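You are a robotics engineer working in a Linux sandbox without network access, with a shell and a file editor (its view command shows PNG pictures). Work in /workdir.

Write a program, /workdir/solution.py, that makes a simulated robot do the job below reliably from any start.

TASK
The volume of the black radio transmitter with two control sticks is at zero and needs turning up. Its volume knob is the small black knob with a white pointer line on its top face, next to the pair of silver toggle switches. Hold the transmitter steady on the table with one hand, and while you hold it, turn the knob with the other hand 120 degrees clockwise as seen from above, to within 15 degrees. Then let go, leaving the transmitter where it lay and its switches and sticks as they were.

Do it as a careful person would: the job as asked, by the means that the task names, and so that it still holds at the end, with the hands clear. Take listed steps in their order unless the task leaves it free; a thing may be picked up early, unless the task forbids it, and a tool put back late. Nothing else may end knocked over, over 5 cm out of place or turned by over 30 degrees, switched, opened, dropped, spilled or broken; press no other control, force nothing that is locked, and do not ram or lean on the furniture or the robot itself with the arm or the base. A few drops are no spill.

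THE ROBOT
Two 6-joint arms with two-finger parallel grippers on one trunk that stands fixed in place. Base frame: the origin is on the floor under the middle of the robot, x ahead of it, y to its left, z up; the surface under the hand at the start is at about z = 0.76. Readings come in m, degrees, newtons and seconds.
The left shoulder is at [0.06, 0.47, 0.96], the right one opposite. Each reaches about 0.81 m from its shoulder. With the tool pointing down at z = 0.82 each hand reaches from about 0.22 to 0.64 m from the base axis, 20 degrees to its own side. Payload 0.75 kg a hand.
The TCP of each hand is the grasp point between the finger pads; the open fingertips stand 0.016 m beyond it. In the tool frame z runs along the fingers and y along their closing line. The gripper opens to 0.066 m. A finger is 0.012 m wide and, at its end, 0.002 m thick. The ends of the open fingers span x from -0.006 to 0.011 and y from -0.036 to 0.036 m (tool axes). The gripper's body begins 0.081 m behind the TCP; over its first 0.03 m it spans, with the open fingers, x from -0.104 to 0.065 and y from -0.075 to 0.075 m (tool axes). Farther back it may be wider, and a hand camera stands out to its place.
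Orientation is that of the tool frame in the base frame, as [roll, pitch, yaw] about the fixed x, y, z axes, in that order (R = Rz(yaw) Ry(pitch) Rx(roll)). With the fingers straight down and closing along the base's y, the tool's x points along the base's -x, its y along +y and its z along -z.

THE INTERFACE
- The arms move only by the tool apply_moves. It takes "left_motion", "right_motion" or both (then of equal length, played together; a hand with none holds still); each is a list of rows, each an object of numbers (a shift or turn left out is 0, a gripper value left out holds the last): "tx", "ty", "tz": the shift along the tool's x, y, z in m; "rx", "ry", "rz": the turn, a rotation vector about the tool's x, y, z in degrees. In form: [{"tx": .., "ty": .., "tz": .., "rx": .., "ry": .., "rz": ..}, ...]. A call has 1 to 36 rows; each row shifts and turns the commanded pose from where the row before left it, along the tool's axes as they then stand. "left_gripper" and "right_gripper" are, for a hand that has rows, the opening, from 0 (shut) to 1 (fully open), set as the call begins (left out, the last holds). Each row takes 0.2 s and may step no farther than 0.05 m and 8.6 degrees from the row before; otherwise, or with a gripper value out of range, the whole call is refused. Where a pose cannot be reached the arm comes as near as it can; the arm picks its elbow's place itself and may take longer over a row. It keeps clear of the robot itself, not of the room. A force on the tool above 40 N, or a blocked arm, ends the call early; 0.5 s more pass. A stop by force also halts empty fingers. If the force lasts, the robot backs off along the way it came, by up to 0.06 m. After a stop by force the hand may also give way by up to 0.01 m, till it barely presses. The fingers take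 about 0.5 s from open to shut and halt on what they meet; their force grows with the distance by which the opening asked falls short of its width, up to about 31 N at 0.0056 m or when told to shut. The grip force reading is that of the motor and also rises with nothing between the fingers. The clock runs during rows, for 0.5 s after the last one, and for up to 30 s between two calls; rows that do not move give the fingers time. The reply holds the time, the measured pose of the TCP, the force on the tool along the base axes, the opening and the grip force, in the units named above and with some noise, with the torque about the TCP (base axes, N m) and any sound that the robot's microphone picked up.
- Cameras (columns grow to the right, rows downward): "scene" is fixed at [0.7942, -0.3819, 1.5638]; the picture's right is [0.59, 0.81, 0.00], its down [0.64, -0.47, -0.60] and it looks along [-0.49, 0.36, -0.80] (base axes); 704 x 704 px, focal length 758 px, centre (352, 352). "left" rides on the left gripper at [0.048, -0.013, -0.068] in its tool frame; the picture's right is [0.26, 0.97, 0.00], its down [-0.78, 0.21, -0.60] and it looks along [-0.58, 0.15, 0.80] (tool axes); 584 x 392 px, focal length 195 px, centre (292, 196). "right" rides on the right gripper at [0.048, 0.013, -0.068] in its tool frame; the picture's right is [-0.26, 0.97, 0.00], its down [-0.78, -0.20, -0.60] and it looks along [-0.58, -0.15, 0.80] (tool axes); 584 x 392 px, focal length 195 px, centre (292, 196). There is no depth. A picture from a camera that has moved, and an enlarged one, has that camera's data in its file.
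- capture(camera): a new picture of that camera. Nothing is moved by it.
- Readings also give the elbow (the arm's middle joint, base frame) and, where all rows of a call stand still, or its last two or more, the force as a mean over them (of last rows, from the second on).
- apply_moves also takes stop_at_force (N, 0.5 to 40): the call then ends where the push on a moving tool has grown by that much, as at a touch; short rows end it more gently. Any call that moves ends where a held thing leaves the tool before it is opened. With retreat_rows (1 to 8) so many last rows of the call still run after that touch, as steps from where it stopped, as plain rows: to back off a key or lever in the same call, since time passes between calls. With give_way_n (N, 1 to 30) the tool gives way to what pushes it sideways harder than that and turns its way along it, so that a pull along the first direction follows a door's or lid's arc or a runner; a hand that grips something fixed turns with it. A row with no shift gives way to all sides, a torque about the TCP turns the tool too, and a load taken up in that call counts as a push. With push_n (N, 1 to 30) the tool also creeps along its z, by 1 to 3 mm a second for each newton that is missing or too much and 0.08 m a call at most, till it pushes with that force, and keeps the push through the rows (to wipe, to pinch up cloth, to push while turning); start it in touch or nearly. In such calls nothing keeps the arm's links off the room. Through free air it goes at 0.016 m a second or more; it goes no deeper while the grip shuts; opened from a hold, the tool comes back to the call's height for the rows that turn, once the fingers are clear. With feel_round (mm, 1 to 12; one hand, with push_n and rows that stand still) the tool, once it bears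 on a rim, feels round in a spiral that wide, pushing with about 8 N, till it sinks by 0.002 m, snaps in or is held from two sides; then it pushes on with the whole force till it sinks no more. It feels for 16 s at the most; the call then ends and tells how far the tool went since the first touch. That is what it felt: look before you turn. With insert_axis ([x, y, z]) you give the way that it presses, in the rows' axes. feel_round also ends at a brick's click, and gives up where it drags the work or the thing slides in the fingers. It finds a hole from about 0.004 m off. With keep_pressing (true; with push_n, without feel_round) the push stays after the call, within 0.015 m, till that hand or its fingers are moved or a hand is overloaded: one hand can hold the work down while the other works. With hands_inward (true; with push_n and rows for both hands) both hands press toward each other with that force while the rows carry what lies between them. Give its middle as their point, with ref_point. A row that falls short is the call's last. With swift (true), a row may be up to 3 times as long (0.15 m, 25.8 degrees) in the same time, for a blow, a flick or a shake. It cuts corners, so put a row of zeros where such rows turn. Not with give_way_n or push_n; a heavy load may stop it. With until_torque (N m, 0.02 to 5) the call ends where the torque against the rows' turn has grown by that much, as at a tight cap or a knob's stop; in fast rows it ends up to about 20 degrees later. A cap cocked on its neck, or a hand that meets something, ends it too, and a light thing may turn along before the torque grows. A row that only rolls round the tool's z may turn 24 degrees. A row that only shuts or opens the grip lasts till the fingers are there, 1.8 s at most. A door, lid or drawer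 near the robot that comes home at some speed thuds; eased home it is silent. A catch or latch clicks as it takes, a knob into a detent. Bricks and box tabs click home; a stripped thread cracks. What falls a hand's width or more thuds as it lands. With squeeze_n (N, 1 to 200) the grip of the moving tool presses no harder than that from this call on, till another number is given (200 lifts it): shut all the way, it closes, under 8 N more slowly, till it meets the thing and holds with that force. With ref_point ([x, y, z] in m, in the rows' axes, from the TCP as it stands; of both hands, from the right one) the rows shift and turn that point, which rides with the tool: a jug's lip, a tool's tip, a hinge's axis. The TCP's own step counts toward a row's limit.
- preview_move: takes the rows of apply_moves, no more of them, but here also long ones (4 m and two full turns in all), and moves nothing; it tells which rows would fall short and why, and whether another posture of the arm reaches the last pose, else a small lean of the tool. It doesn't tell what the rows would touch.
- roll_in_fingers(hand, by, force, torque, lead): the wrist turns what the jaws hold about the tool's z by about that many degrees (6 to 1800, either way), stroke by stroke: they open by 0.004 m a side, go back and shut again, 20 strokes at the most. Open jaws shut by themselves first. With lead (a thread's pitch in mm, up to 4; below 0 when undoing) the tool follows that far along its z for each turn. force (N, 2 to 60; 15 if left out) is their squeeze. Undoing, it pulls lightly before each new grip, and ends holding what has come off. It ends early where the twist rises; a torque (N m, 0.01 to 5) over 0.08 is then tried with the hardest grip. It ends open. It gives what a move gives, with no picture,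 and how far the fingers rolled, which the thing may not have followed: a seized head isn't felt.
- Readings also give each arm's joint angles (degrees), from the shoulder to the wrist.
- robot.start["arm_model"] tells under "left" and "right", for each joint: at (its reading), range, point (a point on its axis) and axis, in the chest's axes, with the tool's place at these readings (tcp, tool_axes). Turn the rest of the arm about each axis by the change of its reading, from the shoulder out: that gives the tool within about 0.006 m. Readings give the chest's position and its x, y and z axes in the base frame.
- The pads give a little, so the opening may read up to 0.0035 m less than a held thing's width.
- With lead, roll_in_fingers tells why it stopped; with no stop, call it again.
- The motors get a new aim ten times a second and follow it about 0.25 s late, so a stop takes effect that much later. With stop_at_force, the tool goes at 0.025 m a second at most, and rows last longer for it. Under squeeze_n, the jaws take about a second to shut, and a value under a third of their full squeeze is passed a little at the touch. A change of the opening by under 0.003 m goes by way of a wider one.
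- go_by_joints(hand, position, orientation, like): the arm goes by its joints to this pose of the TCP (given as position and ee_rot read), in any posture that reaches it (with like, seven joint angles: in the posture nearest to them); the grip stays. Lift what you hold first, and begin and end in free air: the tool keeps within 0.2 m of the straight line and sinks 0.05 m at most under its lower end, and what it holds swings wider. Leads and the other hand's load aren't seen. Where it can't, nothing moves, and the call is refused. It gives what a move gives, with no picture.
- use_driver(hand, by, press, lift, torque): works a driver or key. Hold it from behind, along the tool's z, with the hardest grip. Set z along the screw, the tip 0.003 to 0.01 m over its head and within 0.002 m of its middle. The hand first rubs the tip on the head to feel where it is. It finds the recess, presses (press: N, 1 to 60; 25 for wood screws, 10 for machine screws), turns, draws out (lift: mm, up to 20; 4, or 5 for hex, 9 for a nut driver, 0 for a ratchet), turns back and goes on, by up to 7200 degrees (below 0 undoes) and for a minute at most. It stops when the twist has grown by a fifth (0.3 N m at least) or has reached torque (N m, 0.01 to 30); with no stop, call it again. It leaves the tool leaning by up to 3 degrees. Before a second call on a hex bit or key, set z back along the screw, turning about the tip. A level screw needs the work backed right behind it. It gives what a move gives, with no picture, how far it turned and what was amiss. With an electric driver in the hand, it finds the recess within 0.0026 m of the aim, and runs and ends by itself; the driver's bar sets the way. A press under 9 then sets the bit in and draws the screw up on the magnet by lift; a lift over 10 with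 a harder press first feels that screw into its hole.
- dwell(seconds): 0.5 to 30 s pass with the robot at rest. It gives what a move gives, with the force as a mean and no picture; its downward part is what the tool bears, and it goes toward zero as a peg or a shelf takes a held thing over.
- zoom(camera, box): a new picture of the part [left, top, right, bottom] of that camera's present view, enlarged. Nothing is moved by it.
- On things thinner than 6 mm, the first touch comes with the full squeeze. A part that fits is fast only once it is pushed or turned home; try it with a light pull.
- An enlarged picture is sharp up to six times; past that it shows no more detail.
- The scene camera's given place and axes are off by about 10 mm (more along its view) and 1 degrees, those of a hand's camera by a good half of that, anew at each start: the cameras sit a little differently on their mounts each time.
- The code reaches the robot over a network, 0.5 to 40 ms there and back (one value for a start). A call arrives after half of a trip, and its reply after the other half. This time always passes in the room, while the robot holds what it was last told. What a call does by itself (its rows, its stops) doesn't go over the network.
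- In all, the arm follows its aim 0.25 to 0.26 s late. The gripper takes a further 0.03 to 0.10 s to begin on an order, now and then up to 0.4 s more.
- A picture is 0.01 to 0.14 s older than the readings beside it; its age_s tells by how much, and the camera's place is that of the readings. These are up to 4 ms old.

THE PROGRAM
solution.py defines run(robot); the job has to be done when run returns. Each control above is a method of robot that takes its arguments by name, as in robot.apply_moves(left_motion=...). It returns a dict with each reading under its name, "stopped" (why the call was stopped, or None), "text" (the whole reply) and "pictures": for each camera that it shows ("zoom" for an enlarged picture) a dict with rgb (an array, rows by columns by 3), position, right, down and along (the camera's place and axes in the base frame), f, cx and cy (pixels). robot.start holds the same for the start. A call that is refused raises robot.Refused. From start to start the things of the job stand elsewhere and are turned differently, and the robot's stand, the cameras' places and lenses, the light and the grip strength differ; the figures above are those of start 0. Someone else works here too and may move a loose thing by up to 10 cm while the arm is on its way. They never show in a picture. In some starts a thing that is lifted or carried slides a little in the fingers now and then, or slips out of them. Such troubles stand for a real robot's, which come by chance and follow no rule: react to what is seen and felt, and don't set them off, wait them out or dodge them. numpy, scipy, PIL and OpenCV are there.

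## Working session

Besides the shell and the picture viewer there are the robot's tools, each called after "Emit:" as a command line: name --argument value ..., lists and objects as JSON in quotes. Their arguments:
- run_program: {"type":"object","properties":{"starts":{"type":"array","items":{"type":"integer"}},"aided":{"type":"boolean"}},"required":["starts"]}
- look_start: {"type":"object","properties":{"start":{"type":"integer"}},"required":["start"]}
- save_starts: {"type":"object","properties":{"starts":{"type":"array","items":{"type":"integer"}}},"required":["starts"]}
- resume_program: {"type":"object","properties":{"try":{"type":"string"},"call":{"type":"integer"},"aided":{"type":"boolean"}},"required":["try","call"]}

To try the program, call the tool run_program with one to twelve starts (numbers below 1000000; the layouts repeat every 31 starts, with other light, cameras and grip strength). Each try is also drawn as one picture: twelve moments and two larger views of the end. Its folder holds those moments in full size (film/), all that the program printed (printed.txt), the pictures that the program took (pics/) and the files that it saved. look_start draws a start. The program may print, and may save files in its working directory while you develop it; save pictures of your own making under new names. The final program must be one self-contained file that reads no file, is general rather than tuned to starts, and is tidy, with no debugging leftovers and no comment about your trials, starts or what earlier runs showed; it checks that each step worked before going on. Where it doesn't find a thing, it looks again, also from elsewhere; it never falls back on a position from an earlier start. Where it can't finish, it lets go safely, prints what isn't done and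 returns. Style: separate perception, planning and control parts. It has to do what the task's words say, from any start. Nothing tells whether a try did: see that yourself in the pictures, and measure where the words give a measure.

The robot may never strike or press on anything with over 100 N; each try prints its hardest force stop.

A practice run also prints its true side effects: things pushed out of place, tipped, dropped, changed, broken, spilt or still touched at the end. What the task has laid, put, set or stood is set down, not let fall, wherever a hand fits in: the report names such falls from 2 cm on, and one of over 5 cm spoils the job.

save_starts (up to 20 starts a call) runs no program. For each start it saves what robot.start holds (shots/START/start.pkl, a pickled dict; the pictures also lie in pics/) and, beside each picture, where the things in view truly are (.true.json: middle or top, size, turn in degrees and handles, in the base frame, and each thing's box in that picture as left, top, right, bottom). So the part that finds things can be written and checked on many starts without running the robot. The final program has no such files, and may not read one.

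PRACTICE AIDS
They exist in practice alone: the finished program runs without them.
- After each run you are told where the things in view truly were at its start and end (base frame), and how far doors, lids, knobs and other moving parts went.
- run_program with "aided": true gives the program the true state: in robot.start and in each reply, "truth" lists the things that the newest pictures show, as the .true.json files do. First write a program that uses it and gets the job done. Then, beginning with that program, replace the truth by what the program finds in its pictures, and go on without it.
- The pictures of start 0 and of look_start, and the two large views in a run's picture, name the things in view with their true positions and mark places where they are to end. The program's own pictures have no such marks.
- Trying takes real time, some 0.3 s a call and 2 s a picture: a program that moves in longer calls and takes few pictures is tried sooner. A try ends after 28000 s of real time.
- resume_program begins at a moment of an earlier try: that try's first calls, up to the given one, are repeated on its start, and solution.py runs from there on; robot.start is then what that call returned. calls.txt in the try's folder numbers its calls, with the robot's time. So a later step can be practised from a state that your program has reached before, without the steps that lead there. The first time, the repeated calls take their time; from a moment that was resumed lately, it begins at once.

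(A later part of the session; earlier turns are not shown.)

```bash
cd /workdir && ls && wc -l src/* && cat build.py && cat src/a_head.py src/b_model.py
```

```text
__pycache__
ba.pkl
ba.py
build.py
build.sh
cache0.pkl
cache1.pkl
carve.py
clear.py
dbg.sh
dev.py
exp.py
exp2.py
exp3.py
fingerfit.py
kin.py
lib0.py
m1.png
margins.py
mont.py
p1.txt
p2.txt
parts.py
pics
poses.npy
runs
scenefits.pkl
shots
solution.py
src
src_bak_ctx7
src_bak_ctx8
src_bak_ctx9
start0
survey.py
t_c2.py
t_cache.py
t_dbg.py
t_droop.py
t_hold.py
t_mask.py
t_mc.py
t_near.py
t_plan.py
t_ptr.py
t_s.py
t_sag.py
t_sag2.py
t_sag3.py
t_sag4.py
t_scene.py
t_search.py
t_tri.py
t_why.py
t_why2.py
   78 src/a_head.py
  157 src/b_model.py
  109 src/c_percept.py
  121 src/d_find.py
  311 src/f_plan.py
  471 src/g_control.py
   17 src/z_debug.py
   25 src/z_nudge.py
 1289 total
"""python build.py [debug|nudge|final]"""
import ast, sys
mode = sys.argv[1]
parts = ["a_head", "b_model", "c_percept", "d_find", "f_plan", "g_control"]
text = "\n\n\n".join(open(f"src/{p}.py").read().strip("\n") for p in parts) + "\n"
if mode == "final":
    lines, drop = text.split("\n"), set()
    for node in ast.walk(ast.parse(text)):
        if isinstance(node, ast.Expr) and isinstance(node.value, ast.Call) and getattr(node.value.func, "id", "") == "DBG":
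            drop |= set(range(node.lineno - 1, node.end_lineno))
    text = "\n".join(l for i, l in enumerate(lines) if i not in drop)
    assert "DBG" not in text
else:
    text += open("src/z_debug.py").read()
    if mode == "nudge":
        text += open("src/z_nudge.py").read()
compile(text, "solution.py", "exec")
open("solution.py", "w").write(text)
print(mode, text.count("\n"), "lines; longest", max(map(len, text.split("\n"))))
"""Turn the volume knob of a radio transmitter 120 degrees clockwise.

The transmitter is found by fitting a drawing of its face to the pictures.  One
hand holds it down on the table: it grips a handle or, where no grip is within
reach, presses on a bare spot of the shell.  The other hand is steered onto the
knob by its own camera and turns it in short strokes that keep the fingers away
from the toggle switches; the knob's white line is read after every stroke.

Lengths are in millimetres and angles in degrees; a pose is a 4 x 4 matrix.
"""
from collections import namedtuple
from contextlib import suppress
from copy import copy
from functools import lru_cache
from itertools import product

import cv2
import numpy as np
from scipy import ndimage
from scipy.spatial.distance import cdist
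from scipy.spatial.transform import Rotation


class Trouble(Exception):
    """A step did not work out."""


# --------------------------------------------------------------------------
# Geometry
# --------------------------------------------------------------------------

X, Y, Z = np.eye(3)
inv = np.linalg.inv


def unit(vectors):
    return vectors / np.maximum(np.linalg.norm(vectors, axis=-1, keepdims=True), 1e-12)


def wrap(angle):
    return (angle + 180.0) % 360.0 - 180.0


def frame(rotation=np.eye(3), origin=(0, 0, 0)):
    pose = np.eye(4)
    pose[:3, :3], pose[:3, 3] = rotation, origin
    return pose


def shift(offset):
    return frame(origin=offset)


def turn(rotvec, about=(0, 0, 0)):
    rotation = cv2.Rodrigues(np.radians(np.asarray(rotvec, float)))[0]
    return frame(rotation, about - rotation @ about)


def rotvec_of(pose):
    return Rotation.from_matrix(pose[:3, :3]).as_rotvec(degrees=True)


def apply(pose, points):
    return np.asarray(points, float) @ pose[:3, :3].T + pose[:3, 3]


def heading(vector):
    return np.degrees(np.arctan2(vector[1], vector[0]))


def angle_between(a, b):
    return np.degrees(np.arccos(np.clip(unit(a) @ unit(b), -1, 1)))


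def grid(*axes):
    return np.array(list(product(*axes)), float)


# --------------------------------------------------------------------------
# Shapes of the transmitter and of the hands
#
# The transmitter's frame lies in the middle of its face, with x to the user's
# right, y from the handles to the switches, and z up.  Solids are arrays of
# balls (x, y, z, radius).
# --------------------------------------------------------------------------

TABLE_HEIGHT = 760.0
FACE_HEIGHT = 51.5                      # above the table
KNOB_TOP = np.array([-44.0, 76.6, 8.6])
KNOB_RADIUS = 4.75
NUTS = [(-58.4, 81.05), (-64.9, 64.9), (58.4, 67.0)]
GIMBALS = [(-58.2, 25.3), (60.2, 25.35)]
BUTTONS = [(-22.27 + 13.8 * i, -23.42) for i in range(4)]
SCREEN = (-25.16, 21.9, -11.44, 59.66)
BEZEL = (-27.7, 24.44, -13.98, 62.2)
PLATE = [(-91.5, 46.86), (-72.3, 52.5), (-64.9, 89.9), (-74.0, 86.0), (-85.5, 67.0)]
FACE = [(-81, 20), (-70, 6), (-27, 8), (-27, -31), (24, -31), (24, 8), (70, 6), (83, 20),
        (82, 40), (72, 78), (42, 80), (36, 68), (-30, 70), (-37, 82), (-68, 82), (-84, 50)]
HANDLE = np.array([(66, -8, -22, 21), (77, -30, -27, 19), (82.5, -40, -29.5, 17), (85.5, -50, -32, 15.5),
                   (87.7, -60, -35, 14.5), (90, -70, -38, 12.5), (91.5, -78, -40, 10)], float)
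HANDLES = [HANDLE, HANDLE * (-1, 1, 1, 1)]
# Spots without controls that lie over the transmitter's feet; pressed farther out, it would tip.
BARE_SPOTS = np.array([(20, 61, 4.5), (77, -30, -8), (-77, -30, -8), (85.5, -50, -16.5), (-85.5, -50, -16.5)])

FULL_GAP = 66.0
TIP_Z = 16.0                            # the fingertips, in the tool frame
TIP_FRONT, TIP_REAR, TIP_THICKNESS = 8.3, -1.4, 1.6
FRONT_SLOPE, REAR_SLOPE, OUTER_SLOPE, INNER_SLOPE = 0.203, 0.345, 0.435, 0.092
FINGER_ROOT = np.array([(21, 2, -36), (22, 30, -38), (22, 42, -52), (20, 42, -75), (-30, 0, -85), (-25, 2, -50)])

# Points on edges; seen along its tangent in a picture, an edge is bright on the left.
Edges = namedtuple("Edges", "points tangents")


def joined(parts):
    return Edges(*(np.vstack(column) for column in zip(*parts)))


def path_edges(corners, spacing, margin=0.8):
    parts = []
    for a, b in zip(corners[:-1], corners[1:]):
        length, tangent = np.linalg.norm(b - a), unit(b - a)
        inset = min(margin, length / 2)
        steps = np.linspace(inset, length - inset, max(1, round(length / spacing)))
        parts.append((a + np.outer(steps, tangent), np.tile(tangent, (len(steps), 1))))
    return joined(parts)


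def loop_edges(corners, z, spacing, bright_inside=True):
    corners = np.c_[corners, np.full(len(corners), z)][::1 if bright_inside else -1]
    return path_edges(np.vstack([corners, corners[:1]]), spacing)


def rectangle(left, right, bottom, top):
    return np.array([(left, bottom), (right, bottom), (right, top), (left, top)], float)


def ring(centre, radius, count, phase=0.0):
    angles = np.radians(phase + np.arange(count) * 360.0 / count)
    return np.asarray(centre) + radius * np.c_[np.cos(angles), np.sin(angles)]


def face_edges():
    """The lines on the transmitter's face that do not move with any control."""
    parts = [loop_edges(rectangle(*SCREEN), 4.97, 3),
             loop_edges(rectangle(*BEZEL), 4.36, 3, bright_inside=False),
             path_edges(np.c_[PLATE[:3], np.full(3, 0.44)], 1.5)]
    parts += [loop_edges(rectangle(-5.5, 5.5, -4.4, 4.4) + at, 6.14, 3) for at in BUTTONS]
    parts += [loop_edges(ring(at, 4.14, 6, 30), 2.59, 1.5) for at in NUTS]
    for at in GIMBALS:
        parts.append(loop_edges(ring(at, 21.56, 48), 0.06, 3))
        parts.append(loop_edges(ring(at, 23.92, 48), 0.0, 3, bright_inside=False))
    return joined(parts)


def handle_edges(eye):
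    """The outline of both handles against the table, as far as the face does not hide it from a point."""
    parts = []
    for handle in HANDLES:
        centres, radii = handle[1:, :3], handle[1:, 3:]
        sight = unit(centres - eye)
        left = unit(np.cross(np.gradient(centres, axis=0), sight))
        onward = np.cross(sight[-1], left[-1])
        cap = centres[-1] + ring((0, 0), radii[-1], 12)[1:6] @ np.array([left[-1], onward])
        parts.append(path_edges(np.vstack([centres + radii * left, cap, (centres - radii * left)[::-1]]), 1.5))
    points, tangents = joined(parts)
    crossings = points + (eye - points) * points[:, 2:] / (points[:, 2:] - eye[2])
    shown = [cv2.pointPolygonTest(np.float32(FACE), (x, y), False) < 0 for x, y, _ in crossings]
    return Edges(points[shown], tangents[shown])


def finger_corners(side, gap, back):
    """A finger's cross-section `back` behind its tip: front outer, front inner, rear inner, rear outer."""
    front, rear = TIP_FRONT + FRONT_SLOPE * back, TIP_REAR - REAR_SLOPE * back
    inner = side * (gap / 2 + INNER_SLOPE * back)
    outer = side * (gap / 2 + TIP_THICKNESS + OUTER_SLOPE * back)
    return np.c_[[front, front, rear, rear], [outer, inner, inner, outer], np.full(4, TIP_Z - back)]


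def finger_hull(side, gap):
    return np.vstack([finger_corners(side, gap, 0), (FINGER_ROOT + Y * gap / 2) * (1, side, 1)])


def finger_edges(gap):
    """The outline of both fingertips as the hand's camera sees it."""
    parts = []
    for side in (-1, 1):
        tip, root = finger_corners(side, gap, 0), finger_corners(side, gap, 25)
        parts.append(path_edges(np.array([root[0], *tip[:3], root[2]])[::-side], 1.2))
    return joined(parts)


def balls(points, radius):
    points = np.reshape(points, (-1, 3))
    return np.c_[points, np.broadcast_to(radius, len(points))]


def placed_balls(pose, solid):
    return balls(apply(pose, solid[:, :3]), solid[:, 3])


def clearance(first, second):
    return (cdist(first[:, :3], second[:, :3]) - first[:, 3:] - second[:, 3]).min()


def fingertip_balls(gap):
    """The skin of the fingers' last 24 mm."""
    sections = [finger_corners(side, gap, back) for side in (-1, 1) for back in range(0, 25, 2)]
    return balls([np.linspace(corners, np.roll(corners, 1, axis=0), 6, endpoint=False) for corners in sections], 0.0)


@lru_cache(maxsize=None)
def hand_balls(gap):
    return np.vstack([
        balls([finger_corners(side, gap, back) for side in (-1, 1) for back in (0, 12, 25, 40, 55)], 1.0),
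        balls(grid([-18, 3, 24], [-gap / 2 - 15, gap / 2 + 15], [-50, -68]), 12),   # the fingers' roots
        balls(grid([-8, 10], np.linspace(-56, 56, 6), [-97]), 23),                  # their rail
        balls(grid([56], [-15, 15], [-80]), 15),                                    # the camera
        balls([(-85, 0, -117), (-45, 0, -120)], (32, 22)),                          # the bracket on the back
        balls(grid([0], [0], [-135, -165, -200]), 36)])                             # the wrist


FACE_EDGES = face_edges()
SHELL_BALLS = np.vstack([
    balls(grid(np.linspace(-76, 78, 12), np.linspace(10, 76, 6), [-13, -35]), 15),
    balls(grid(np.linspace(-19, 16, 4), [-25, -10], [-9, -30]), 15), *HANDLES])
SWITCH_BALLS = np.vstack([np.linspace((x, y, 1, 1.4), (x, y + 6, 16, 2.3), 9) for x, y in NUTS])
BY_THE_KNOB_BALLS = np.vstack([
    SWITCH_BALLS, balls([(*at, 2) for at in ring(NUTS[0], 4.1, 12)], 0.5),
    balls([(*at, 3) for at in ring((-24.5, 69), 6.5, 24)] + [(-31, y, 3) for y in range(55, 69, 2)], 1.5)])
CONTROL_BALLS = np.vstack([
    SWITCH_BALLS, balls([(60.2, 25.4, 10), (60.2, 25.4, 21), (-58.2, 19, 10), (-58.2, 14, 20)], 7),
    balls([(x, y, 2) for x, y in BUTTONS] + [KNOB_TOP - 4 * Z], 7)])
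```

```bash
cd /workdir && cat src/g_control.py
```

```text
# --------------------------------------------------------------------------
# Control: the hands and their cameras
# --------------------------------------------------------------------------

JOINT_SAG = np.array([0.0, 1.5, 0.45, 0.0, 0.0, 0.0])           # a joint rests this far past its aim,
JOINT_FRICTION = np.array([0.1, 1.2, 0.35, 0.12, 0.2, 0.25])    # give or take this much
JOINT_GRAIN = np.array([0.04, 0.05, 0.08, 0.15, 0.15, 0.4])     # less than this is not worth a move
LEARNING = 0.2                          # the share of a joint's miss by which sag and friction are revised
MOST_ROWS = 36                          # in one call
TABLE_AREA = ((200, 750), (-350, 400))  # the limits in x and y of what both hands can reach


class HeldUp(Trouble):
    """A move ended early."""


def row_between(start, end):
    step = inv(start) @ end
    return dict(zip(("tx", "ty", "tz", "rx", "ry", "rz"), map(float, np.r_[step[:3, 3] / 1000, rotvec_of(step)])))


class Link:
    """The robot and its newest readings."""

    def __init__(self, robot):
        self.robot, self.start, self.readings = robot, robot.start, robot.start
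        self.unsure = {"left", "right"}         # the hands whose commanded pose is not known

    def call(self, control, **arguments):
        try:
            return getattr(self.robot, control)(**arguments)
        except self.robot.Refused as refusal:
            raise Trouble(f"the robot refused {control} ({refusal})") from None

    def act(self, control, **arguments):
        self.readings = self.call(control, **arguments)
        if self.readings["stopped"] or "out of reach" in self.readings["text"]:
            self.unsure = {"left", "right"}
            DBG("HELD UP", self.readings["stopped"], [l for l in self.readings["text"].splitlines() if "reach" in l or "joint" in l])
            raise HeldUp(f"a move was held up ({self.readings['stopped'] or 'out of reach'})")

    def view(self, camera):
        return View(self.call("capture", camera=camera)["pictures"][camera])

    def close_view(self, camera, pixels):
        """The part of a camera's picture round these pixels, enlarged."""
        size = View(self.start["pictures"][camera]).size
        low, high = (np.clip(end, 0, size) for end in (pixels.min(axis=0), pixels.max(axis=0)))
        half = size / 2 * np.clip(((high - low) / size).max(), 1 / 6, 0.98)
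        centre = np.clip((low + high) / 2, half + 1, size - half - 1)
        box = [round(float(edge)) for edge in np.r_[centre - half, centre + half]]
        return View(self.call("zoom", camera=camera, box=box)["pictures"]["zoom"])


class Hand:
    """Moves one arm and its fingers, making up for the sag and the friction in its joints."""

    def __init__(self, link, name):
        self.link, self.name, self.arm = link, name, Arm(link.start, name)
        self.site = Site(self.arm)
        self.aim = None
        self.sag, self.friction = JOINT_SAG, JOINT_FRICTION
        self.way_back = []

    def reading(self, key):
        return self.link.readings[f"{self.name}_{key}"]

    @property
    def joints(self):
        """The joint angles, with their rounding undone by the tool's position."""
        rounded = np.array(self.reading("joint angles"))[REAL_JOINTS]
        tool, points, axes = self.arm.chain(rounded)
        slopes = np.radians(np.cross(axes, tool[:3, 3] - points))
        error = 1000 * np.array(self.reading("position")) - tool[:3, 3]
        return rounded + slopes @ np.linalg.solve(slopes.T @ slopes + 10 * np.eye(3), error)

    @property
    def pose(self):
        return self.arm.pose(self.joints)

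    @property
    def gap(self):
        return 1000 * self.reading("finger_gap")

    def send(self, rows, **options):
        for at in range(0, len(rows), MOST_ROWS):
            self.link.act("apply_moves", **{f"{self.name}_motion": rows[at:at + MOST_ROWS]}, **options)

    def aim_anew(self, joints):
        """A move by the robot's own joint control, after which the commanded pose is known."""
        pose = self.arm.pose(joints)
        angles = Rotation.from_matrix(pose[:3, :3]).as_euler("xyz", degrees=True)
        self.link.act("go_by_joints", hand=self.name, position=(pose[:3, 3] / 1000).tolist(),
                      orientation=angles.tolist(), like=np.insert(joints, ELBOW, 0).tolist())
        self.aim = joints
        self.link.unsure.discard(self.name)

    def known_aim(self):
        if self.name in self.link.unsure:
            self.aim_anew(self.joints - self.sag)
        return self.aim

    def aim_through(self, aims):
        poses = [self.arm.pose(joints) for joints in (self.known_aim(), *aims)]
        self.send([row_between(a, b) for a, b in zip(poses, poses[1:])])
        self.aim = aims[-1]

    def follow(self, path, learn):
        """Go through these postures, one a row.  Each joint's aim leads it by its friction until it is there."""
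        start = self.joints
        moving = abs(path[-1] - start) > JOINT_GRAIN
        directions = np.sign(np.diff([start, *path], axis=0)) * moving
        leads = directions * self.friction - self.sag
        self.aim_through([start + leads[0], *(path + leads), path[-1] + leads[-1], path[-1] - self.sag])
        miss = np.clip((self.joints - path[-1]) * moving, -JOINT_FRICTION, JOINT_FRICTION)
        DBG(self.name, "moved", path[-1] - start, "miss", self.joints - path[-1], "sag", self.sag[1:3], "fr", self.friction[1:3],
            "err", self.pose[:3, 3] - self.arm.pose(path[-1])[:3, 3], "F", self.reading("force"), "t", self.link.readings["time"])
        if learn:
            self.sag = self.sag + LEARNING * miss
            self.friction = np.maximum(self.friction - LEARNING * directions[-1] * miss, 0.3 * JOINT_FRICTION)

    def pursue(self, path_from_here, learn):
        """Follow a path.  Friction alone can set off the robot's force stop, so it is taken up again once."""
        try:
            self.follow(path_from_here(), learn)
        except HeldUp:
            self.follow(path_from_here(), learn=False)

    def travel(self, joints):
        """A long move through free air."""
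        self.pursue(lambda: self.arm.sweep(self.joints, joints), learn=True)

    def glide(self, pose, learn=True):
        """A short straight move."""
        self.pursue(lambda: self.arm.line(self.joints, pose), learn)

    def settle(self, pose, level, upright):
        """Glide to a pose, to within these distances along the table and above it."""
        for _ in range(5):
            self.glide(pose)
            error = self.pose[:3, 3] - pose[:3, 3]
            if np.hypot(*error[:2]) < level and abs(error[2]) < upright:
                break

    def roll(self, degrees):
        """Turn the hand about its own axis, clockwise as seen from its wrist."""
        _, _, axes = self.arm.chain(self.joints)
        change = np.eye(6)[ROLL] * degrees * np.sign(axes[ROLL] @ self.pose[:3, 2])
        self.aim_through(self.known_aim() + np.outer(np.linspace(0, 1, int(abs(degrees) / 8.4) + 2)[1:], change))

    def open(self, gap):
        self.send([{}] * 3, **{f"{self.name}_gripper": gap / FULL_GAP})
        if abs(self.gap - gap) > 1:
            self.send([{}] * 4)
        if abs(self.gap - gap) > 2.5:
            raise Trouble(f"the {self.name} hand's fingers did not go to their opening")

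    def shut(self, newtons):
        self.send([{}] * 5, **{f"{self.name}_gripper": 0.0}, squeeze_n=newtons)
        for _ in range(4):
            before = self.gap
            self.send([{}])
            DBG("shut", before, self.gap, self.reading("grasp_force"))
            if abs(self.gap - before) < 0.3:
                break


class Eye:
    """A hand's camera.  It keeps that hand's site up to date."""

    def __init__(self, hand):
        self.hand, self.link, self.name, self.site = hand, hand.link, hand.name, hand.site
        self.wide = View(self.link.start["pictures"][self.name])
        self.stated_mount = inv(self.wide.pose) @ hand.pose
        self.mount = None               # the tool's true pose before the camera
        self.backdrop = None

    def camera(self):
        return self.site.true_pose(self.hand.pose) @ inv(self.mount)

    def calibrate(self):
        """Find the fingers in the picture.  Pictures add up, so that they stand out of any dark backdrop."""
        spread = finger_edges(FULL_GAP).points[:, None] + grid(*[(-8, 8)] * 3)
        view = self.link.close_view(self.name, self.wide.pixels(self.stated_mount, spread.reshape(-1, 3)))
        view.shade = self.backdrop = view.shade if self.backdrop is None else np.maximum(view.shade, self.backdrop)
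        self.mount = fit_fingers(view, self.stated_mount, self.hand.gap)

    def masked(self, view, others):
        for side in (-1, 1):
            view.hide_hull(self.mount, finger_hull(side, self.hand.gap))
        view.hide_balls(inv(self.camera()), others)
        return view

    def look(self, others, fit, about, leeway):
        """Look for the transmitter near its last place.  Gives the view and its pose before the camera, or None."""
        expected = inv(self.camera()) @ self.site.face
        spread = about[:, None] + grid(*[(-leeway, leeway)] * 2, [0])
        view = self.masked(self.link.close_view(self.name, self.wide.pixels(expected, spread.reshape(-1, 3))), others)
        seen = fit(view, expected, leeway)
        if seen is None:
            return None
        normal = (self.hand.pose @ inv(self.mount) @ seen)[:3, 2]
        self.site.droop = leaning(-normal, angle_between(normal, Z))[:3, :3]
        DBG(self.name, "face", (self.camera() @ seen)[:3, 3], round(heading((self.camera() @ seen)[:3, 0]), 1), "change", (self.camera() @ seen - self.site.face)[:3, 3],
            "droop", rotvec_of(self.site.droop), "tool", (inv(seen) @ self.mount)[:3, 3])
        self.site.face = self.camera() @ seen
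        return view, seen

    def search(self, others, area):
        """Look for the transmitter anywhere in an area of the table; if need be, as if the hand were tilted."""
        view, known = self.masked(self.link.view(self.name), others), self.site.droop
        for tilt in [(0, 0), *ring((0, 0), 7, 6)[[0, 3, 1, 4, 2, 5]]]:
            self.site.droop = turn((*tilt, 0))[:3, :3] @ known
            for self.site.face in face_candidates(view, self.camera(), area, TABLE_HEIGHT + FACE_HEIGHT, count=2):
                if self.look(others, fit_tilted_face, FACE_EDGES.points, leeway=12):
                    return True
        self.site.droop = known
        return False


def spot_from_scene(link):
    """Roughly where the scene camera sees the transmitter, or None."""
    view = link.view("scene")
    for candidate in face_candidates(view, view.pose, TABLE_AREA, TABLE_HEIGHT + FACE_HEIGHT, count=3):
        if fit_face(view, inv(view.pose) @ candidate, leeway=9) is not None:
            return candidate[:3, 3]
    return None


# --------------------------------------------------------------------------
# Control: the job
# --------------------------------------------------------------------------

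TURN = 120.0
TURN_TOLERANCE = 4.0
ATTEMPTS = 5
KNOB_SQUEEZE, HANDLE_SQUEEZE = 14.0, 18.0       # newtons
PINCH_BEARING, PRESS_BEARING = 5.0, 20.0        # the holding hand aims this far below where it rests


class Job:
    """The steps of the job, in their order."""

    def __init__(self, robot):
        self.link = Link(robot)
        self.hands = {name: Hand(self.link, name) for name in ("left", "right")}
        self.eyes = {name: Eye(hand) for name, hand in self.hands.items()}
        self.plan = None
        self.lay = None                 # the turning hand's site, as seen from its lookout
        self.failures = []              # the grips that were tried and have not worked
        self.zeros = []                 # the pointer's heading, as read before the first stroke
        self.strokes = 0
        self.turned = 0.0

    def other_arm(self, name):
        other = self.hands["left" if name == "right" else "right"]
        return other.site.body(other.joints, round(other.gap))

    def survey(self):
        """Bring both hands to their lookouts and find the transmitter with each one's camera."""
        for eye in self.eyes.values():
            if eye.mount is None:
                eye.hand.open(FULL_GAP)
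                eye.calibrate()
        spot = spot_from_scene(self.link)
        area = TABLE_AREA if spot is None else [(at - 140, at + 140) for at in spot[:2]]
        target = np.r_[np.mean(area, axis=1), TABLE_HEIGHT + FACE_HEIGHT]
        for hand in sorted(self.hands.values(), key=lambda hand: abs(hand.pose[1, 3] - target[1])):
            self.go_to_lookout(hand, target, 0)
        for name, eye in self.eyes.items():
            for swing in (0, 35, -35, 70):
                if swing:
                    self.go_to_lookout(eye.hand, target, swing)
                if eye.mount is None:
                    eye.calibrate()
                if eye.mount is not None and eye.search(self.other_arm(name), area):
                    break
                area = TABLE_AREA if eye.mount is not None else area
            else:
                raise Trouble(f"the {name} hand's camera does not find the transmitter")

    @staticmethod
    def go_to_lookout(hand, target, swing):
        joints = hand.arm.posture(lookout(hand.arm, target, swing))
        if joints is None:
            raise Trouble(f"the {hand.name} hand cannot reach its lookout")
        hand.aim_anew(joints)

    def make_plan(self):
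        postures = {name: hand.joints for name, hand in self.hands.items()}
        self.plan = plan_job([hand.site for hand in self.hands.values()], postures, self.failures)
        self.lay = copy(self.hands[self.plan.turner].site)
        DBG("PLAN", self.plan.turner, "lean", lean_of(self.plan.stroke.grip), heading(self.plan.stroke.grip[:3, 0]), self.plan.stroke.route[-1],
            "hold", self.plan.hold.grip[:3, 3], lean_of(self.plan.hold.grip), self.plan.hold.width, self.plan.hold_route[-1])

    def look(self, name, fits, about, leeway):
        for fit in fits:
            sighting = self.eyes[name].look(self.other_arm(name), fit, about, leeway)
            if sighting:
                return sighting
        raise Trouble(f"the {name} hand's camera does not see the transmitter where it was")

    def take_hold(self):
        """Bring the holding hand down on the transmitter, looking on the way whether it still lies there."""
        name, hold = self.plan.holder, self.plan.hold
        hand = self.hands[name]
        whole = np.vstack([FACE_EDGES.points, *(handle[:, :3] for handle in HANDLES)])
        self.failures.append(hold.grip)
        hand.open(max(hold.gap, KNOB_GAP))
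        hand.way_back.append(hand.joints)
        hand.travel(self.plan.hold_route[0])
        self.look(name, (fit_face, fit_tilted_face, fit_outline), whole, leeway=27)
        hand.way_back.append(hand.joints)
        for back in (STANDOFF, STANDOFF / 2):
            hand.glide(hand.arm.within_reach(hand.site.reading_at(short_of(hold, back)), bend=30))
            self.look(name, (fit_outline,), whole, leeway=9)
        if hold.width:
            hand.settle(hand.site.reading_at(hold.grip), level=2, upright=3)
            hand.shut(HANDLE_SQUEEZE)
        else:
            hand.open(0)
            hand.settle(hand.site.reading_at(shift(Z * 9) @ hold.grip), level=2, upright=3)
        self.bear_down()
        self.failures.pop()

    def bear_down(self):
        """Lower the holding hand's aim until it rests firmly on the transmitter."""
        hand, hold = self.hands[self.plan.holder], self.plan.hold
        for depth in (PINCH_BEARING,) if hold.width else (0.6 * PRESS_BEARING, PRESS_BEARING, PRESS_BEARING):
            if self.holder_in_place():
                hand.glide(hand.arm.lowered(hand.joints, depth), learn=False)
                DBG("pic", self.link.view(hand.name).size)
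            if self.is_held():
                return
        raise Trouble("the holding hand gets no firm hold of the transmitter")

    def holder_in_place(self):
        hand, hold = self.hands[self.plan.holder], self.plan.hold
        astray = hand.pose[:3, 3] - hand.site.reading_at(hold.grip)[:3, 3]
        DBG("in place?", hand.gap, astray)
        return abs(hand.gap - hold.width) < 9 and np.hypot(*astray[:2]) < 18 and astray[2] > -12

    def is_held(self):
        hand = self.hands[self.plan.holder]
        above_aim = hand.pose[2, 3] - hand.arm.pose(hand.aim + hand.sag)[2, 3]
        DBG("held?", above_aim, hand.reading("force"))
        return self.holder_in_place() and (self.plan.hold.width > 0 or above_aim > 0.65 * PRESS_BEARING)

    def look_at_knob(self):
        """The fingertips' place in the transmitter's frame, or None if the pointer cannot be read."""
        name = self.plan.turner
        view, seen = self.look(name, (fit_face,), KNOB_TOP + grid((-28, 60), (-45, 12), [-8]), leeway=4.5)
        pointer = read_pointer(view, seen)
        if pointer is None:
            return None
        if not self.strokes:
            self.zeros.append(pointer)
        self.turned = np.median(wrap(np.array(self.zeros) - pointer - TURN)) + TURN
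        DBG("POINTER", pointer, self.turned)
        return apply(inv(seen) @ self.eyes[name].mount, Z * TIP_Z)

    def line_up(self, grip, level, upright):
        """Steer the turning hand by its camera until it is within these distances of a pose."""
        hand = self.hands[self.plan.turner]
        for _ in range(6):
            tips = self.look_at_knob()
            error = np.full(3, np.inf) if tips is None else tips - apply(grip, Z * TIP_Z)
            DBG("line up", error)
            if np.hypot(*error[:2]) < level and abs(error[2]) < upright:
                return
            hand.settle(hand.site.reading_at(grip), 0.7 * level, 0.7 * upright)
        raise Trouble("the turning hand does not line up with the knob")

    def reach_knob(self):
        hand, stroke = self.hands[self.plan.turner], self.plan.stroke
        self.failures.append(stroke.grip)
        hand.open(KNOB_GAP)
        hand.way_back.append(hand.joints)
        hand.travel(stroke.route[0])
        self.look(hand.name, (fit_face, fit_tilted_face), FACE_EDGES.points, leeway=33)
        hand.way_back.append(hand.joints)
        for back, level, upright in ((HOVER, 3, 5), (10, 1.5, 3.5), (0, 1.3, 2.2)):
            hand.glide(hand.site.reading_at(stroke.grip @ shift(-Z * back)))
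            self.line_up(stroke.grip @ shift(-Z * back), level, upright)

    def turn_knob(self):
        """Turn stroke by stroke, then lift the hand off the knob and read the pointer once more."""
        hand, stroke = self.hands[self.plan.turner], self.plan.stroke
        for _ in range(10):
            left_over = TURN - self.turned
            if abs(left_over) < TURN_TOLERANCE:
                break
            roll = np.clip(left_over / np.ceil(abs(left_over) / STROKE_SPAN - 0.1), -STROKE_SPAN, STROKE_SPAN)
            first = stroke.grip @ turn(-Z * roll / 2)
            hand.roll(rotvec_of(inv(hand.pose) @ hand.site.reading_at(first))[2])
            self.line_up(first, level=1.4, upright=2.5 - 3 * abs(first[2, 1]))
            if not self.is_held():
                self.bear_down()
            self.strokes += 1
            hand.shut(KNOB_SQUEEZE)
            if not 5 < hand.gap < 13:
                raise Trouble("the knob is not between the fingers")
            hand.roll(roll)
            self.turned += roll
            hand.open(KNOB_GAP)
            self.look_at_knob()
        hand.glide(hand.pose @ shift(-Z * HOVER), learn=False)
        if self.look_at_knob() is None:
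            raise Trouble("the knob's pointer cannot be read")
        if abs(TURN - self.turned) > 2 * TURN_TOLERANCE:
            raise Trouble("the knob does not follow the fingers")

    def withdraw(self, name, gap, step):
        """Ease a hand off, open it, draw it back by a step in its own frame and take it out the way it came."""
        hand = self.hands[name]
        if len(hand.way_back) > 1:
            hand.glide(hand.pose, learn=False)
            hand.open(gap)
            with suppress(Trouble):
                hand.glide(hand.pose @ step, learn=False)
        while hand.way_back:
            hand.travel(hand.way_back.pop())

    def let_go(self):
        if self.plan:
            hold = self.plan.hold
            self.withdraw(self.plan.turner, KNOB_GAP, shift(-Z * HOVER))
            self.withdraw(self.plan.holder, hold.gap, inv(hold.grip) @ short_of(hold, 50))

    def confirm_place(self):
        """Back at its lookout, the turning hand's camera must find the transmitter where it lay."""
        site = self.hands[self.plan.turner].site
        site.face, site.droop = self.lay.face, self.lay.droop
        self.look(site.name, (fit_face, fit_tilted_face), FACE_EDGES.points, leeway=15)
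        DBG("moved by", (inv(self.lay.face) @ site.face)[:3, 3], rotvec_of(inv(self.lay.face) @ site.face))

    def attempt(self):
        """Let go of whatever is still held, and go through the job from its beginning up to the last stroke."""
        self.let_go()
        self.survey()
        self.make_plan()
        self.take_hold()
        self.reach_knob()
        self.turn_knob()


def succeeds(step):
    """Whether a step comes off in one of its attempts."""
    for _ in range(ATTEMPTS):
        try:
            step()
            return True
        except Trouble as trouble:
            DBG("TROUBLE", trouble)
            print(f"Breaking off: {trouble}.")
    return False


def run(robot):
    job = Job(robot)
    undone = []
    if not succeeds(job.attempt):
        undone.append(f"the knob is turned about {job.turned:.0f} of {TURN:.0f} degrees")
    if not succeeds(job.let_go):
        undone.append("the hands are not clear of the transmitter")
    if not undone and not succeeds(job.confirm_place):
        undone.append("the knob is turned, but the transmitter is not seen where it lay")
    if undone:
        print(f"Not done: {'; '.join(undone)}.")
    else:
        print(f"Done: the knob is turned {job.turned:.0f} degrees clockwise and the hands are clear.")
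```

```bash
cd /workdir && cat src/f_plan.py
```

```text
# --------------------------------------------------------------------------
# Planning
# --------------------------------------------------------------------------

REAL_JOINTS = [0, 1, 3, 4, 5, 6]        # of the seven that the robot reports
SHOULDER, ELBOW, WRIST_BEND, ROLL = 1, 2, 4, 5
LEAST_BEND, EASY_BEND = 34.0, 58.0      # of the elbow: the straighter it is, the more the hand jitters
PLINTH_FRONT, PLINTH_TOP = 220.0, 875.0     # the plate that carries the arms
POINTING_DOWN = frame(np.diag([1.0, -1.0, -1.0]))

KNOB_GAP = 15.5                         # the fingers' opening on their way round the knob
STROKE_SPAN = 32.0
HOVER = 22.0                            # how far above its grip the turning hand lines up
STANDOFF = 70.0                         # the same for the holding hand


class Arm:
    """The kinematics of one arm, as its motors read."""

    def __init__(self, start, name):
        model = start["arm_model"][name]
        chest = frame(np.transpose(start["chest axes"]), 1000 * np.array(start["chest position"]))
        self.name = name
        self.home = np.array(model["at"])[REAL_JOINTS]
        self.low, self.high = np.array(model["range"])[REAL_JOINTS].T
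        self.points = apply(chest, 1000 * np.array(model["point"])[REAL_JOINTS])
        self.axes = unit(np.array(model["axis"])[REAL_JOINTS] @ chest[:3, :3].T)
        rotation = Rotation.from_matrix(np.transpose(model["tool_axes"])).as_matrix()
        self.tool = chest @ frame(rotation, 1000 * np.array(model["tcp"]))
        self.shoulder = self.points[SHOULDER]
        self.wrist_in_tool = apply(inv(self.tool), self.points[4])
        self.bends = np.arange(120.0, 15.0, -5.0)
        bent = [np.where(np.arange(6) == ELBOW, bend, self.home) for bend in self.bends]
        self.spans = np.array([np.linalg.norm(self.chain(joints)[1][4] - self.shoulder) for joints in bent])

    def chain(self, joints):
        """The tool's pose, and each joint's point and axis."""
        motion, points, axes = np.eye(4), [], []
        for point, axis, angle in zip(self.points, self.axes, joints - self.home):
            points.append(apply(motion, point))
            axes.append(motion[:3, :3] @ axis)
            motion = motion @ turn(axis * angle, point)
        return motion @ self.tool, np.array(points), np.array(axes)

    def pose(self, joints):
        return self.chain(joints)[0]

    def bend(self, pose):
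        """Roughly how far the elbow is bent with the tool in this pose."""
        return np.interp(np.linalg.norm(apply(pose, self.wrist_in_tool) - self.shoulder), self.spans, self.bends)

    def strain(self, pose):
        """What it costs to work in this pose."""
        bend = self.bend(pose)
        return max(EASY_BEND - bend, 0) ** 2 / 20 if bend >= LEAST_BEND else np.inf

    def solve(self, pose, seed=None):
        """The joints for a pose, nearest to `seed`, or None.  The roll is not held to its range."""
        joints = np.array(self.home if seed is None else seed, float)
        for _ in range(40):
            tool, points, axes = self.chain(joints)
            error = np.r_[np.degrees(pose[:3, 3] - tool[:3, 3]), 200 * rotvec_of(pose @ inv(tool))]
            if abs(error).max() < 0.5:
                inside = (joints >= self.low) & (joints <= self.high)
                return joints if inside[:ROLL].all() else None
            slopes = np.vstack([np.cross(axes, tool[:3, 3] - points).T, 200 * axes.T])
            step = np.linalg.solve(slopes.T @ slopes + np.eye(6), slopes.T @ error)
            joints += step / max(1.0, abs(step).max() / 25)
            joints[ELBOW] = max(joints[ELBOW], 14.0)
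        return None

    def posture(self, pose):
        """The joints for a pose, with room to spare at every joint's ends, or None."""
        joints = self.solve(pose) if self.bend(pose) >= LEAST_BEND - 3 else None
        if joints is None:
            return None
        joints[ROLL] = wrap(joints[ROLL])
        roomy = (joints > self.low + 6) & (joints < self.high - 6)
        return joints if roomy.all() and joints[WRIST_BEND] > 22 else None

    def within_reach(self, pose, bend=45.0):
        """The pose, moved level toward the shoulder if the elbow would be straighter than `bend`."""
        offset = apply(pose, self.wrist_in_tool) - self.shoulder
        excess = np.hypot(*offset[:2]) - np.sqrt(self.spans[self.bends <= bend][0] ** 2 - offset[2] ** 2)
        return shift(-max(excess, 0) * unit(offset * (1, 1, 0))) @ pose

    def lowered(self, joints, depth):
        """The tool's pose when the shoulder alone lowers it: aimed there, a hand presses without shoving."""
        tool, points, axes = self.chain(joints)
        rise = np.radians(np.cross(axes[SHOULDER], tool[:3, 3] - points[SHOULDER]))[2]
        return turn(axes[SHOULDER] * -depth / rise, points[SHOULDER]) @ tool

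    def sweep(self, start, end):
        """Postures, one a row, that turn all joints evenly."""
        poses = [self.pose(joints) for joints in np.linspace(start, end, 11)]
        steps = [inv(a) @ b for a, b in zip(poses, poses[1:])]
        rows = 10 * max(max(np.linalg.norm(step[:3, 3]) / 25, np.linalg.norm(rotvec_of(step)) / 6) for step in steps)
        return np.linspace(start, end, int(rows) + 2)[1:]

    def line(self, start, pose):
        """Postures, one a row, that take the tool slowly and straight to a pose."""
        origin, path = self.pose(start), [start]
        step = inv(origin) @ pose
        rows = 1 + int(max(np.linalg.norm(step[:3, 3]) / 8, np.linalg.norm(rotvec_of(step)) / 5))
        for part in np.linspace(0, 1, rows + 1)[1:]:
            path.append(self.solve(origin @ shift(part * step[:3, 3]) @ turn(part * rotvec_of(step)), path[-1]))
            if path[-1] is None:
                raise Trouble(f"the {self.name} hand cannot reach far enough")
        return np.array(path[1:])


class Site:
    """An arm and the transmitter, whose place is kept in the terms of that arm's readings."""

    def __init__(self, arm):
        self.arm, self.name = arm, arm.name
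        self.face = np.eye(4)
        self.droop = np.eye(3)          # the turn from the tool as it reads to the tool as it is

    def shoulder(self):
        return apply(inv(self.face), self.arm.shoulder)

    def true_pose(self, reading):
        return frame(self.droop @ reading[:3, :3], reading[:3, 3])

    def reading_at(self, grip):
        """What the motors read when the tool has this pose in the transmitter's frame."""
        tool = self.face @ grip
        return frame(self.droop.T @ tool[:3, :3], tool[:3, 3])

    def body(self, joints, gap):
        tool, points, _ = self.arm.chain(joints)
        links = [np.linspace(points[a], points[b], 7) for a, b in ((1, 2), (2, 4))]
        return np.vstack([placed_balls(self.true_pose(tool), hand_balls(gap)), balls(links, 36)])

    def swept(self, route, gap):
        """The arm's body all along a route of postures, in the transmitter's frame."""
        between = [joints for a, b in zip(route, route[1:]) for joints in np.linspace(a, b, 5)[1:]]
        return placed_balls(inv(self.face), np.vstack([self.body(joints, gap) for joints in (route[0], *between)]))


def leaning(toward, degrees):
    """The turn that tips an upright hand's wrist toward a direction."""
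    return turn(unit(np.cross(Z, toward)) * degrees)


def lean_of(grip):
    return angle_between(grip[:3, 2], -Z)


def misses_plinth(solid):
    return ((solid[:, 0] - solid[:, 3] > PLINTH_FRONT) | (solid[:, 2] - solid[:, 3] > PLINTH_TOP)).all()


def lookout(arm, target, swing=0.0):
    """A high pose on the arm's own side from which its camera sees the target."""
    side = np.sign(arm.shoulder[1])
    place = np.clip(target[0] - 50, 300, 520), target[1] + 240 * side, target[2] + 220
    return arm.within_reach(shift(place) @ leaning(side * Y, 25) @ turn(Z * (180 + swing)) @ POINTING_DOWN)


def way_down(arm, pose, height):
    """The postures on the way to a pose: `height` above it, and in it; or None."""
    low = arm.posture(pose)
    high = None if low is None else arm.solve(arm.within_reach(shift(Z * height) @ pose), low)
    return None if high is None or abs(high[ROLL]) > arm.high[ROLL] - 2 else [high, low]


def distrust(grip, failures):
    """The cost of a grip for being like those that have failed."""
    probe = (50, 0, -150)
    return 20 * sum(np.linalg.norm(apply(grip, probe) - apply(failed, probe)) < 50 for failed in failures)


def knob_grip(lean, tool_heading):
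    """The tool's pose on the knob, in the transmitter's frame."""
    tip_height = 2.8 + 2 * np.hypot(*lean[:2, 2])
    return (shift((*KNOB_TOP[:2], tip_height)) @ lean @ turn(Z * tool_heading)
            @ POINTING_DOWN @ shift((-1.5, 0, -TIP_Z)))


# The turning hand rolls within STROKE_SPAN about its `grip`.
Stroke = namedtuple("Stroke", "grip route cost")


def stroke_route(site, grip):
    """The postures on the way to the knob and at both ends of a stroke, or None."""
    route = way_down(site.arm, site.reading_at(grip @ shift(-Z * HOVER)), 80)
    ends = [site.arm.posture(site.reading_at(grip @ turn(Z * end * STROKE_SPAN / 2))) for end in (-1, 1)]
    fits = route and all(joints is not None and abs(joints[ROLL] - route[0][ROLL]) < 90 for joints in ends)
    return route + ends if fits else None


def knob_leans(site):
    """Leans of the hand that bring the knob within the arm's reach, each with its cost, the cheapest first."""
    toward = site.shoulder() - KNOB_TOP
    leans = [(np.eye(4), 0.0)] + [(leaning(apply(turn(Z * swerve), toward), degrees), degrees ** 2 / 25)
                                  for degrees in range(4, 41, 4) for swerve in (0, -25, 25, -50, 50)]
    costed = [(lean, cost + site.arm.strain(site.reading_at(knob_grip(lean, heading(toward))))) for lean, cost in leans]
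    return sorted(costed, key=lambda entry: entry[1])


def stroke_options(site, headings):
    """Ever better strokes about one of these headings that keep off the switches."""
    fingers, limit = fingertip_balls(KNOB_GAP), np.inf
    for lean, lean_cost in knob_leans(site):
        if lean_cost >= limit:
            break
        grips = [knob_grip(lean, tool_heading) for tool_heading in headings]
        rooms = np.array([clearance(placed_balls(grip, fingers), BY_THE_KNOB_BALLS) for grip in grips])
        askew = np.degrees([grip[2, 1] for grip in grips])
        costs = np.where(rooms > 2, lean_cost + askew ** 2 / 8 + 8 * np.maximum(4.5 - rooms, 0), np.inf)
        span = round(STROKE_SPAN / (headings[1] - headings[0])) + 1
        costs = ndimage.maximum_filter1d(costs, span, mode="constant", cval=np.inf)
        for at in np.argsort(costs):
            route = stroke_route(site, grips[at]) if costs[at] < limit else None
            if route:
                limit = costs[at]
                yield Stroke(grips[at], route, limit)


def best_strokes(site, failures):
    """The best stroke for the camera on either side of the knob; from the switches' side it sees less."""
    for middle, surcharge in ((-17, 0), (163, 6)):
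        for grip, route, cost in list(stroke_options(site, middle + np.arange(-56, 41, 4)))[-1:]:
            yield Stroke(grip, route, cost + surcharge + distrust(grip, failures))


# The holding hand comes in `gap` wide and ends with `width` between its fingers.
Hold = namedtuple("Hold", "grip gap width cost")


def pinches():
    """Grips across either handle."""
    for handle, at, pitch, bank, flip in product(HANDLES, (2, 3, 4), range(-60, 61, 10), range(-30, 31, 10), (0, 180)):
        along, width = handle[at - 1, :3] - handle[at + 1, :3], 2 * handle[at, 3]
        grip = (shift(handle[at, :3]) @ turn(Z * heading(along)) @ turn(X * bank) @ turn(Y * pitch)
                @ turn(Z * flip) @ POINTING_DOWN @ shift((-3, 0, 6 - TIP_Z)))
        yield Hold(grip, width + 18, width, lean_of(grip) / 5 + abs(bank) / 5)


def presses(shoulder):
    """Shut fingertips set on a bare spot of the shell."""
    corners = np.vstack([finger_corners(side, 0, 0) for side in (-1, 1)])
    for spot, lean, swerve, roll in product(BARE_SPOTS, range(15, 76, 5), (0, -15, 15, -30, 30), range(0, 360, 30)):
        toward = apply(turn(Z * swerve), shoulder - spot)
        grip = shift(spot) @ leaning(toward, lean) @ turn(Z * roll) @ POINTING_DOWN @ shift((-3.5, 0, -TIP_Z))
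        tips = apply(grip, corners)
        camera_below = max(0.0, -grip[2, 0])
        if camera_below < 0.45:
            yield Hold(shift(spot - tips[tips[:, 2].argmin()]) @ grip, 0.0, 0.0, 30 + lean / 3 + 15 * camera_below)


def room_round(hand, hold):
    """How far the holding hand keeps off the table, the shell and the controls."""
    off_table = (hand[:, 2] - hand[:, 3]).min() + FACE_HEIGHT
    behind_tips = hand_balls(hold.gap)[:, 2] < TIP_Z - 30
    off_shell = clearance(hand if hold.width else hand[behind_tips], SHELL_BALLS)
    return min(off_table + 2, off_shell + 3, clearance(hand, CONTROL_BALLS) - 3)


def short_of(hold, distance):
    """The holding hand's pose on its way in: a grip comes along the fingers, a press more from above."""
    back = -hold.grip[:3, 2]
    return shift(distance * (back if hold.width else unit(back + Z))) @ hold.grip


def hold_route(site, hold):
    """The postures on the way into a hold, or None."""
    last = site.arm.posture(site.reading_at(hold.grip))
    route = None if last is None else way_down(site.arm, site.reading_at(short_of(hold, STANDOFF)), 80)
    return route + [last] if route and abs(route[1] - last).max() < 40 else None


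Plan = namedtuple("Plan", "turner holder stroke hold hold_route cost")


def plans_with(stroke, turner, holder, postures, failures, limit):
    """Ever better plans that use this stroke and cost less than `limit`."""
    waiting = turner.swept([postures[turner.name]], FULL_GAP)
    turning = turner.swept([postures[turner.name], *stroke.route], KNOB_GAP)
    for hold in sorted([*pinches(), *presses(holder.shoulder())], key=lambda hold: hold.cost):
        cost = stroke.cost + hold.cost + holder.arm.strain(holder.reading_at(hold.grip)) / 3
        cost += distrust(hold.grip, failures)
        if cost >= limit:
            continue
        hand = placed_balls(hold.grip, hand_balls(hold.gap))
        room, apart = room_round(hand, hold), clearance(turning, hand)
        cost += 2 * max(0, 11 - room) + max(0, 50 - apart) / 2
        if room < 5 or apart < 15 or cost >= limit or not misses_plinth(placed_balls(holder.face, hand)):
            continue
        route = hold_route(holder, hold)
        if (route and clearance(turning, holder.swept(route[-1:], hold.gap)) > 15
                and clearance(waiting, holder.swept([postures[holder.name], *route], hold.gap)) > 25):
            limit = cost
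            yield Plan(turner.name, holder.name, stroke, hold, route, cost)


def plan_job(sites, postures, failures):
    """Which hand turns and which holds, and how, starting from these postures and shunning these failed grips."""
    choices = [(stroke, *pair) for pair in (sites, sites[::-1]) for stroke in best_strokes(pair[0], failures)]
    plans = []
    for stroke, turner, holder in sorted(choices, key=lambda choice: choice[0].cost):
        limit = plans[-1].cost if plans else np.inf
        if stroke.cost < limit:
            plans += plans_with(stroke, turner, holder, postures, failures, limit)
    if not plans:
        raise Trouble("the hands cannot reach both the knob and a place to hold the transmitter")
    return plans[-1]
```

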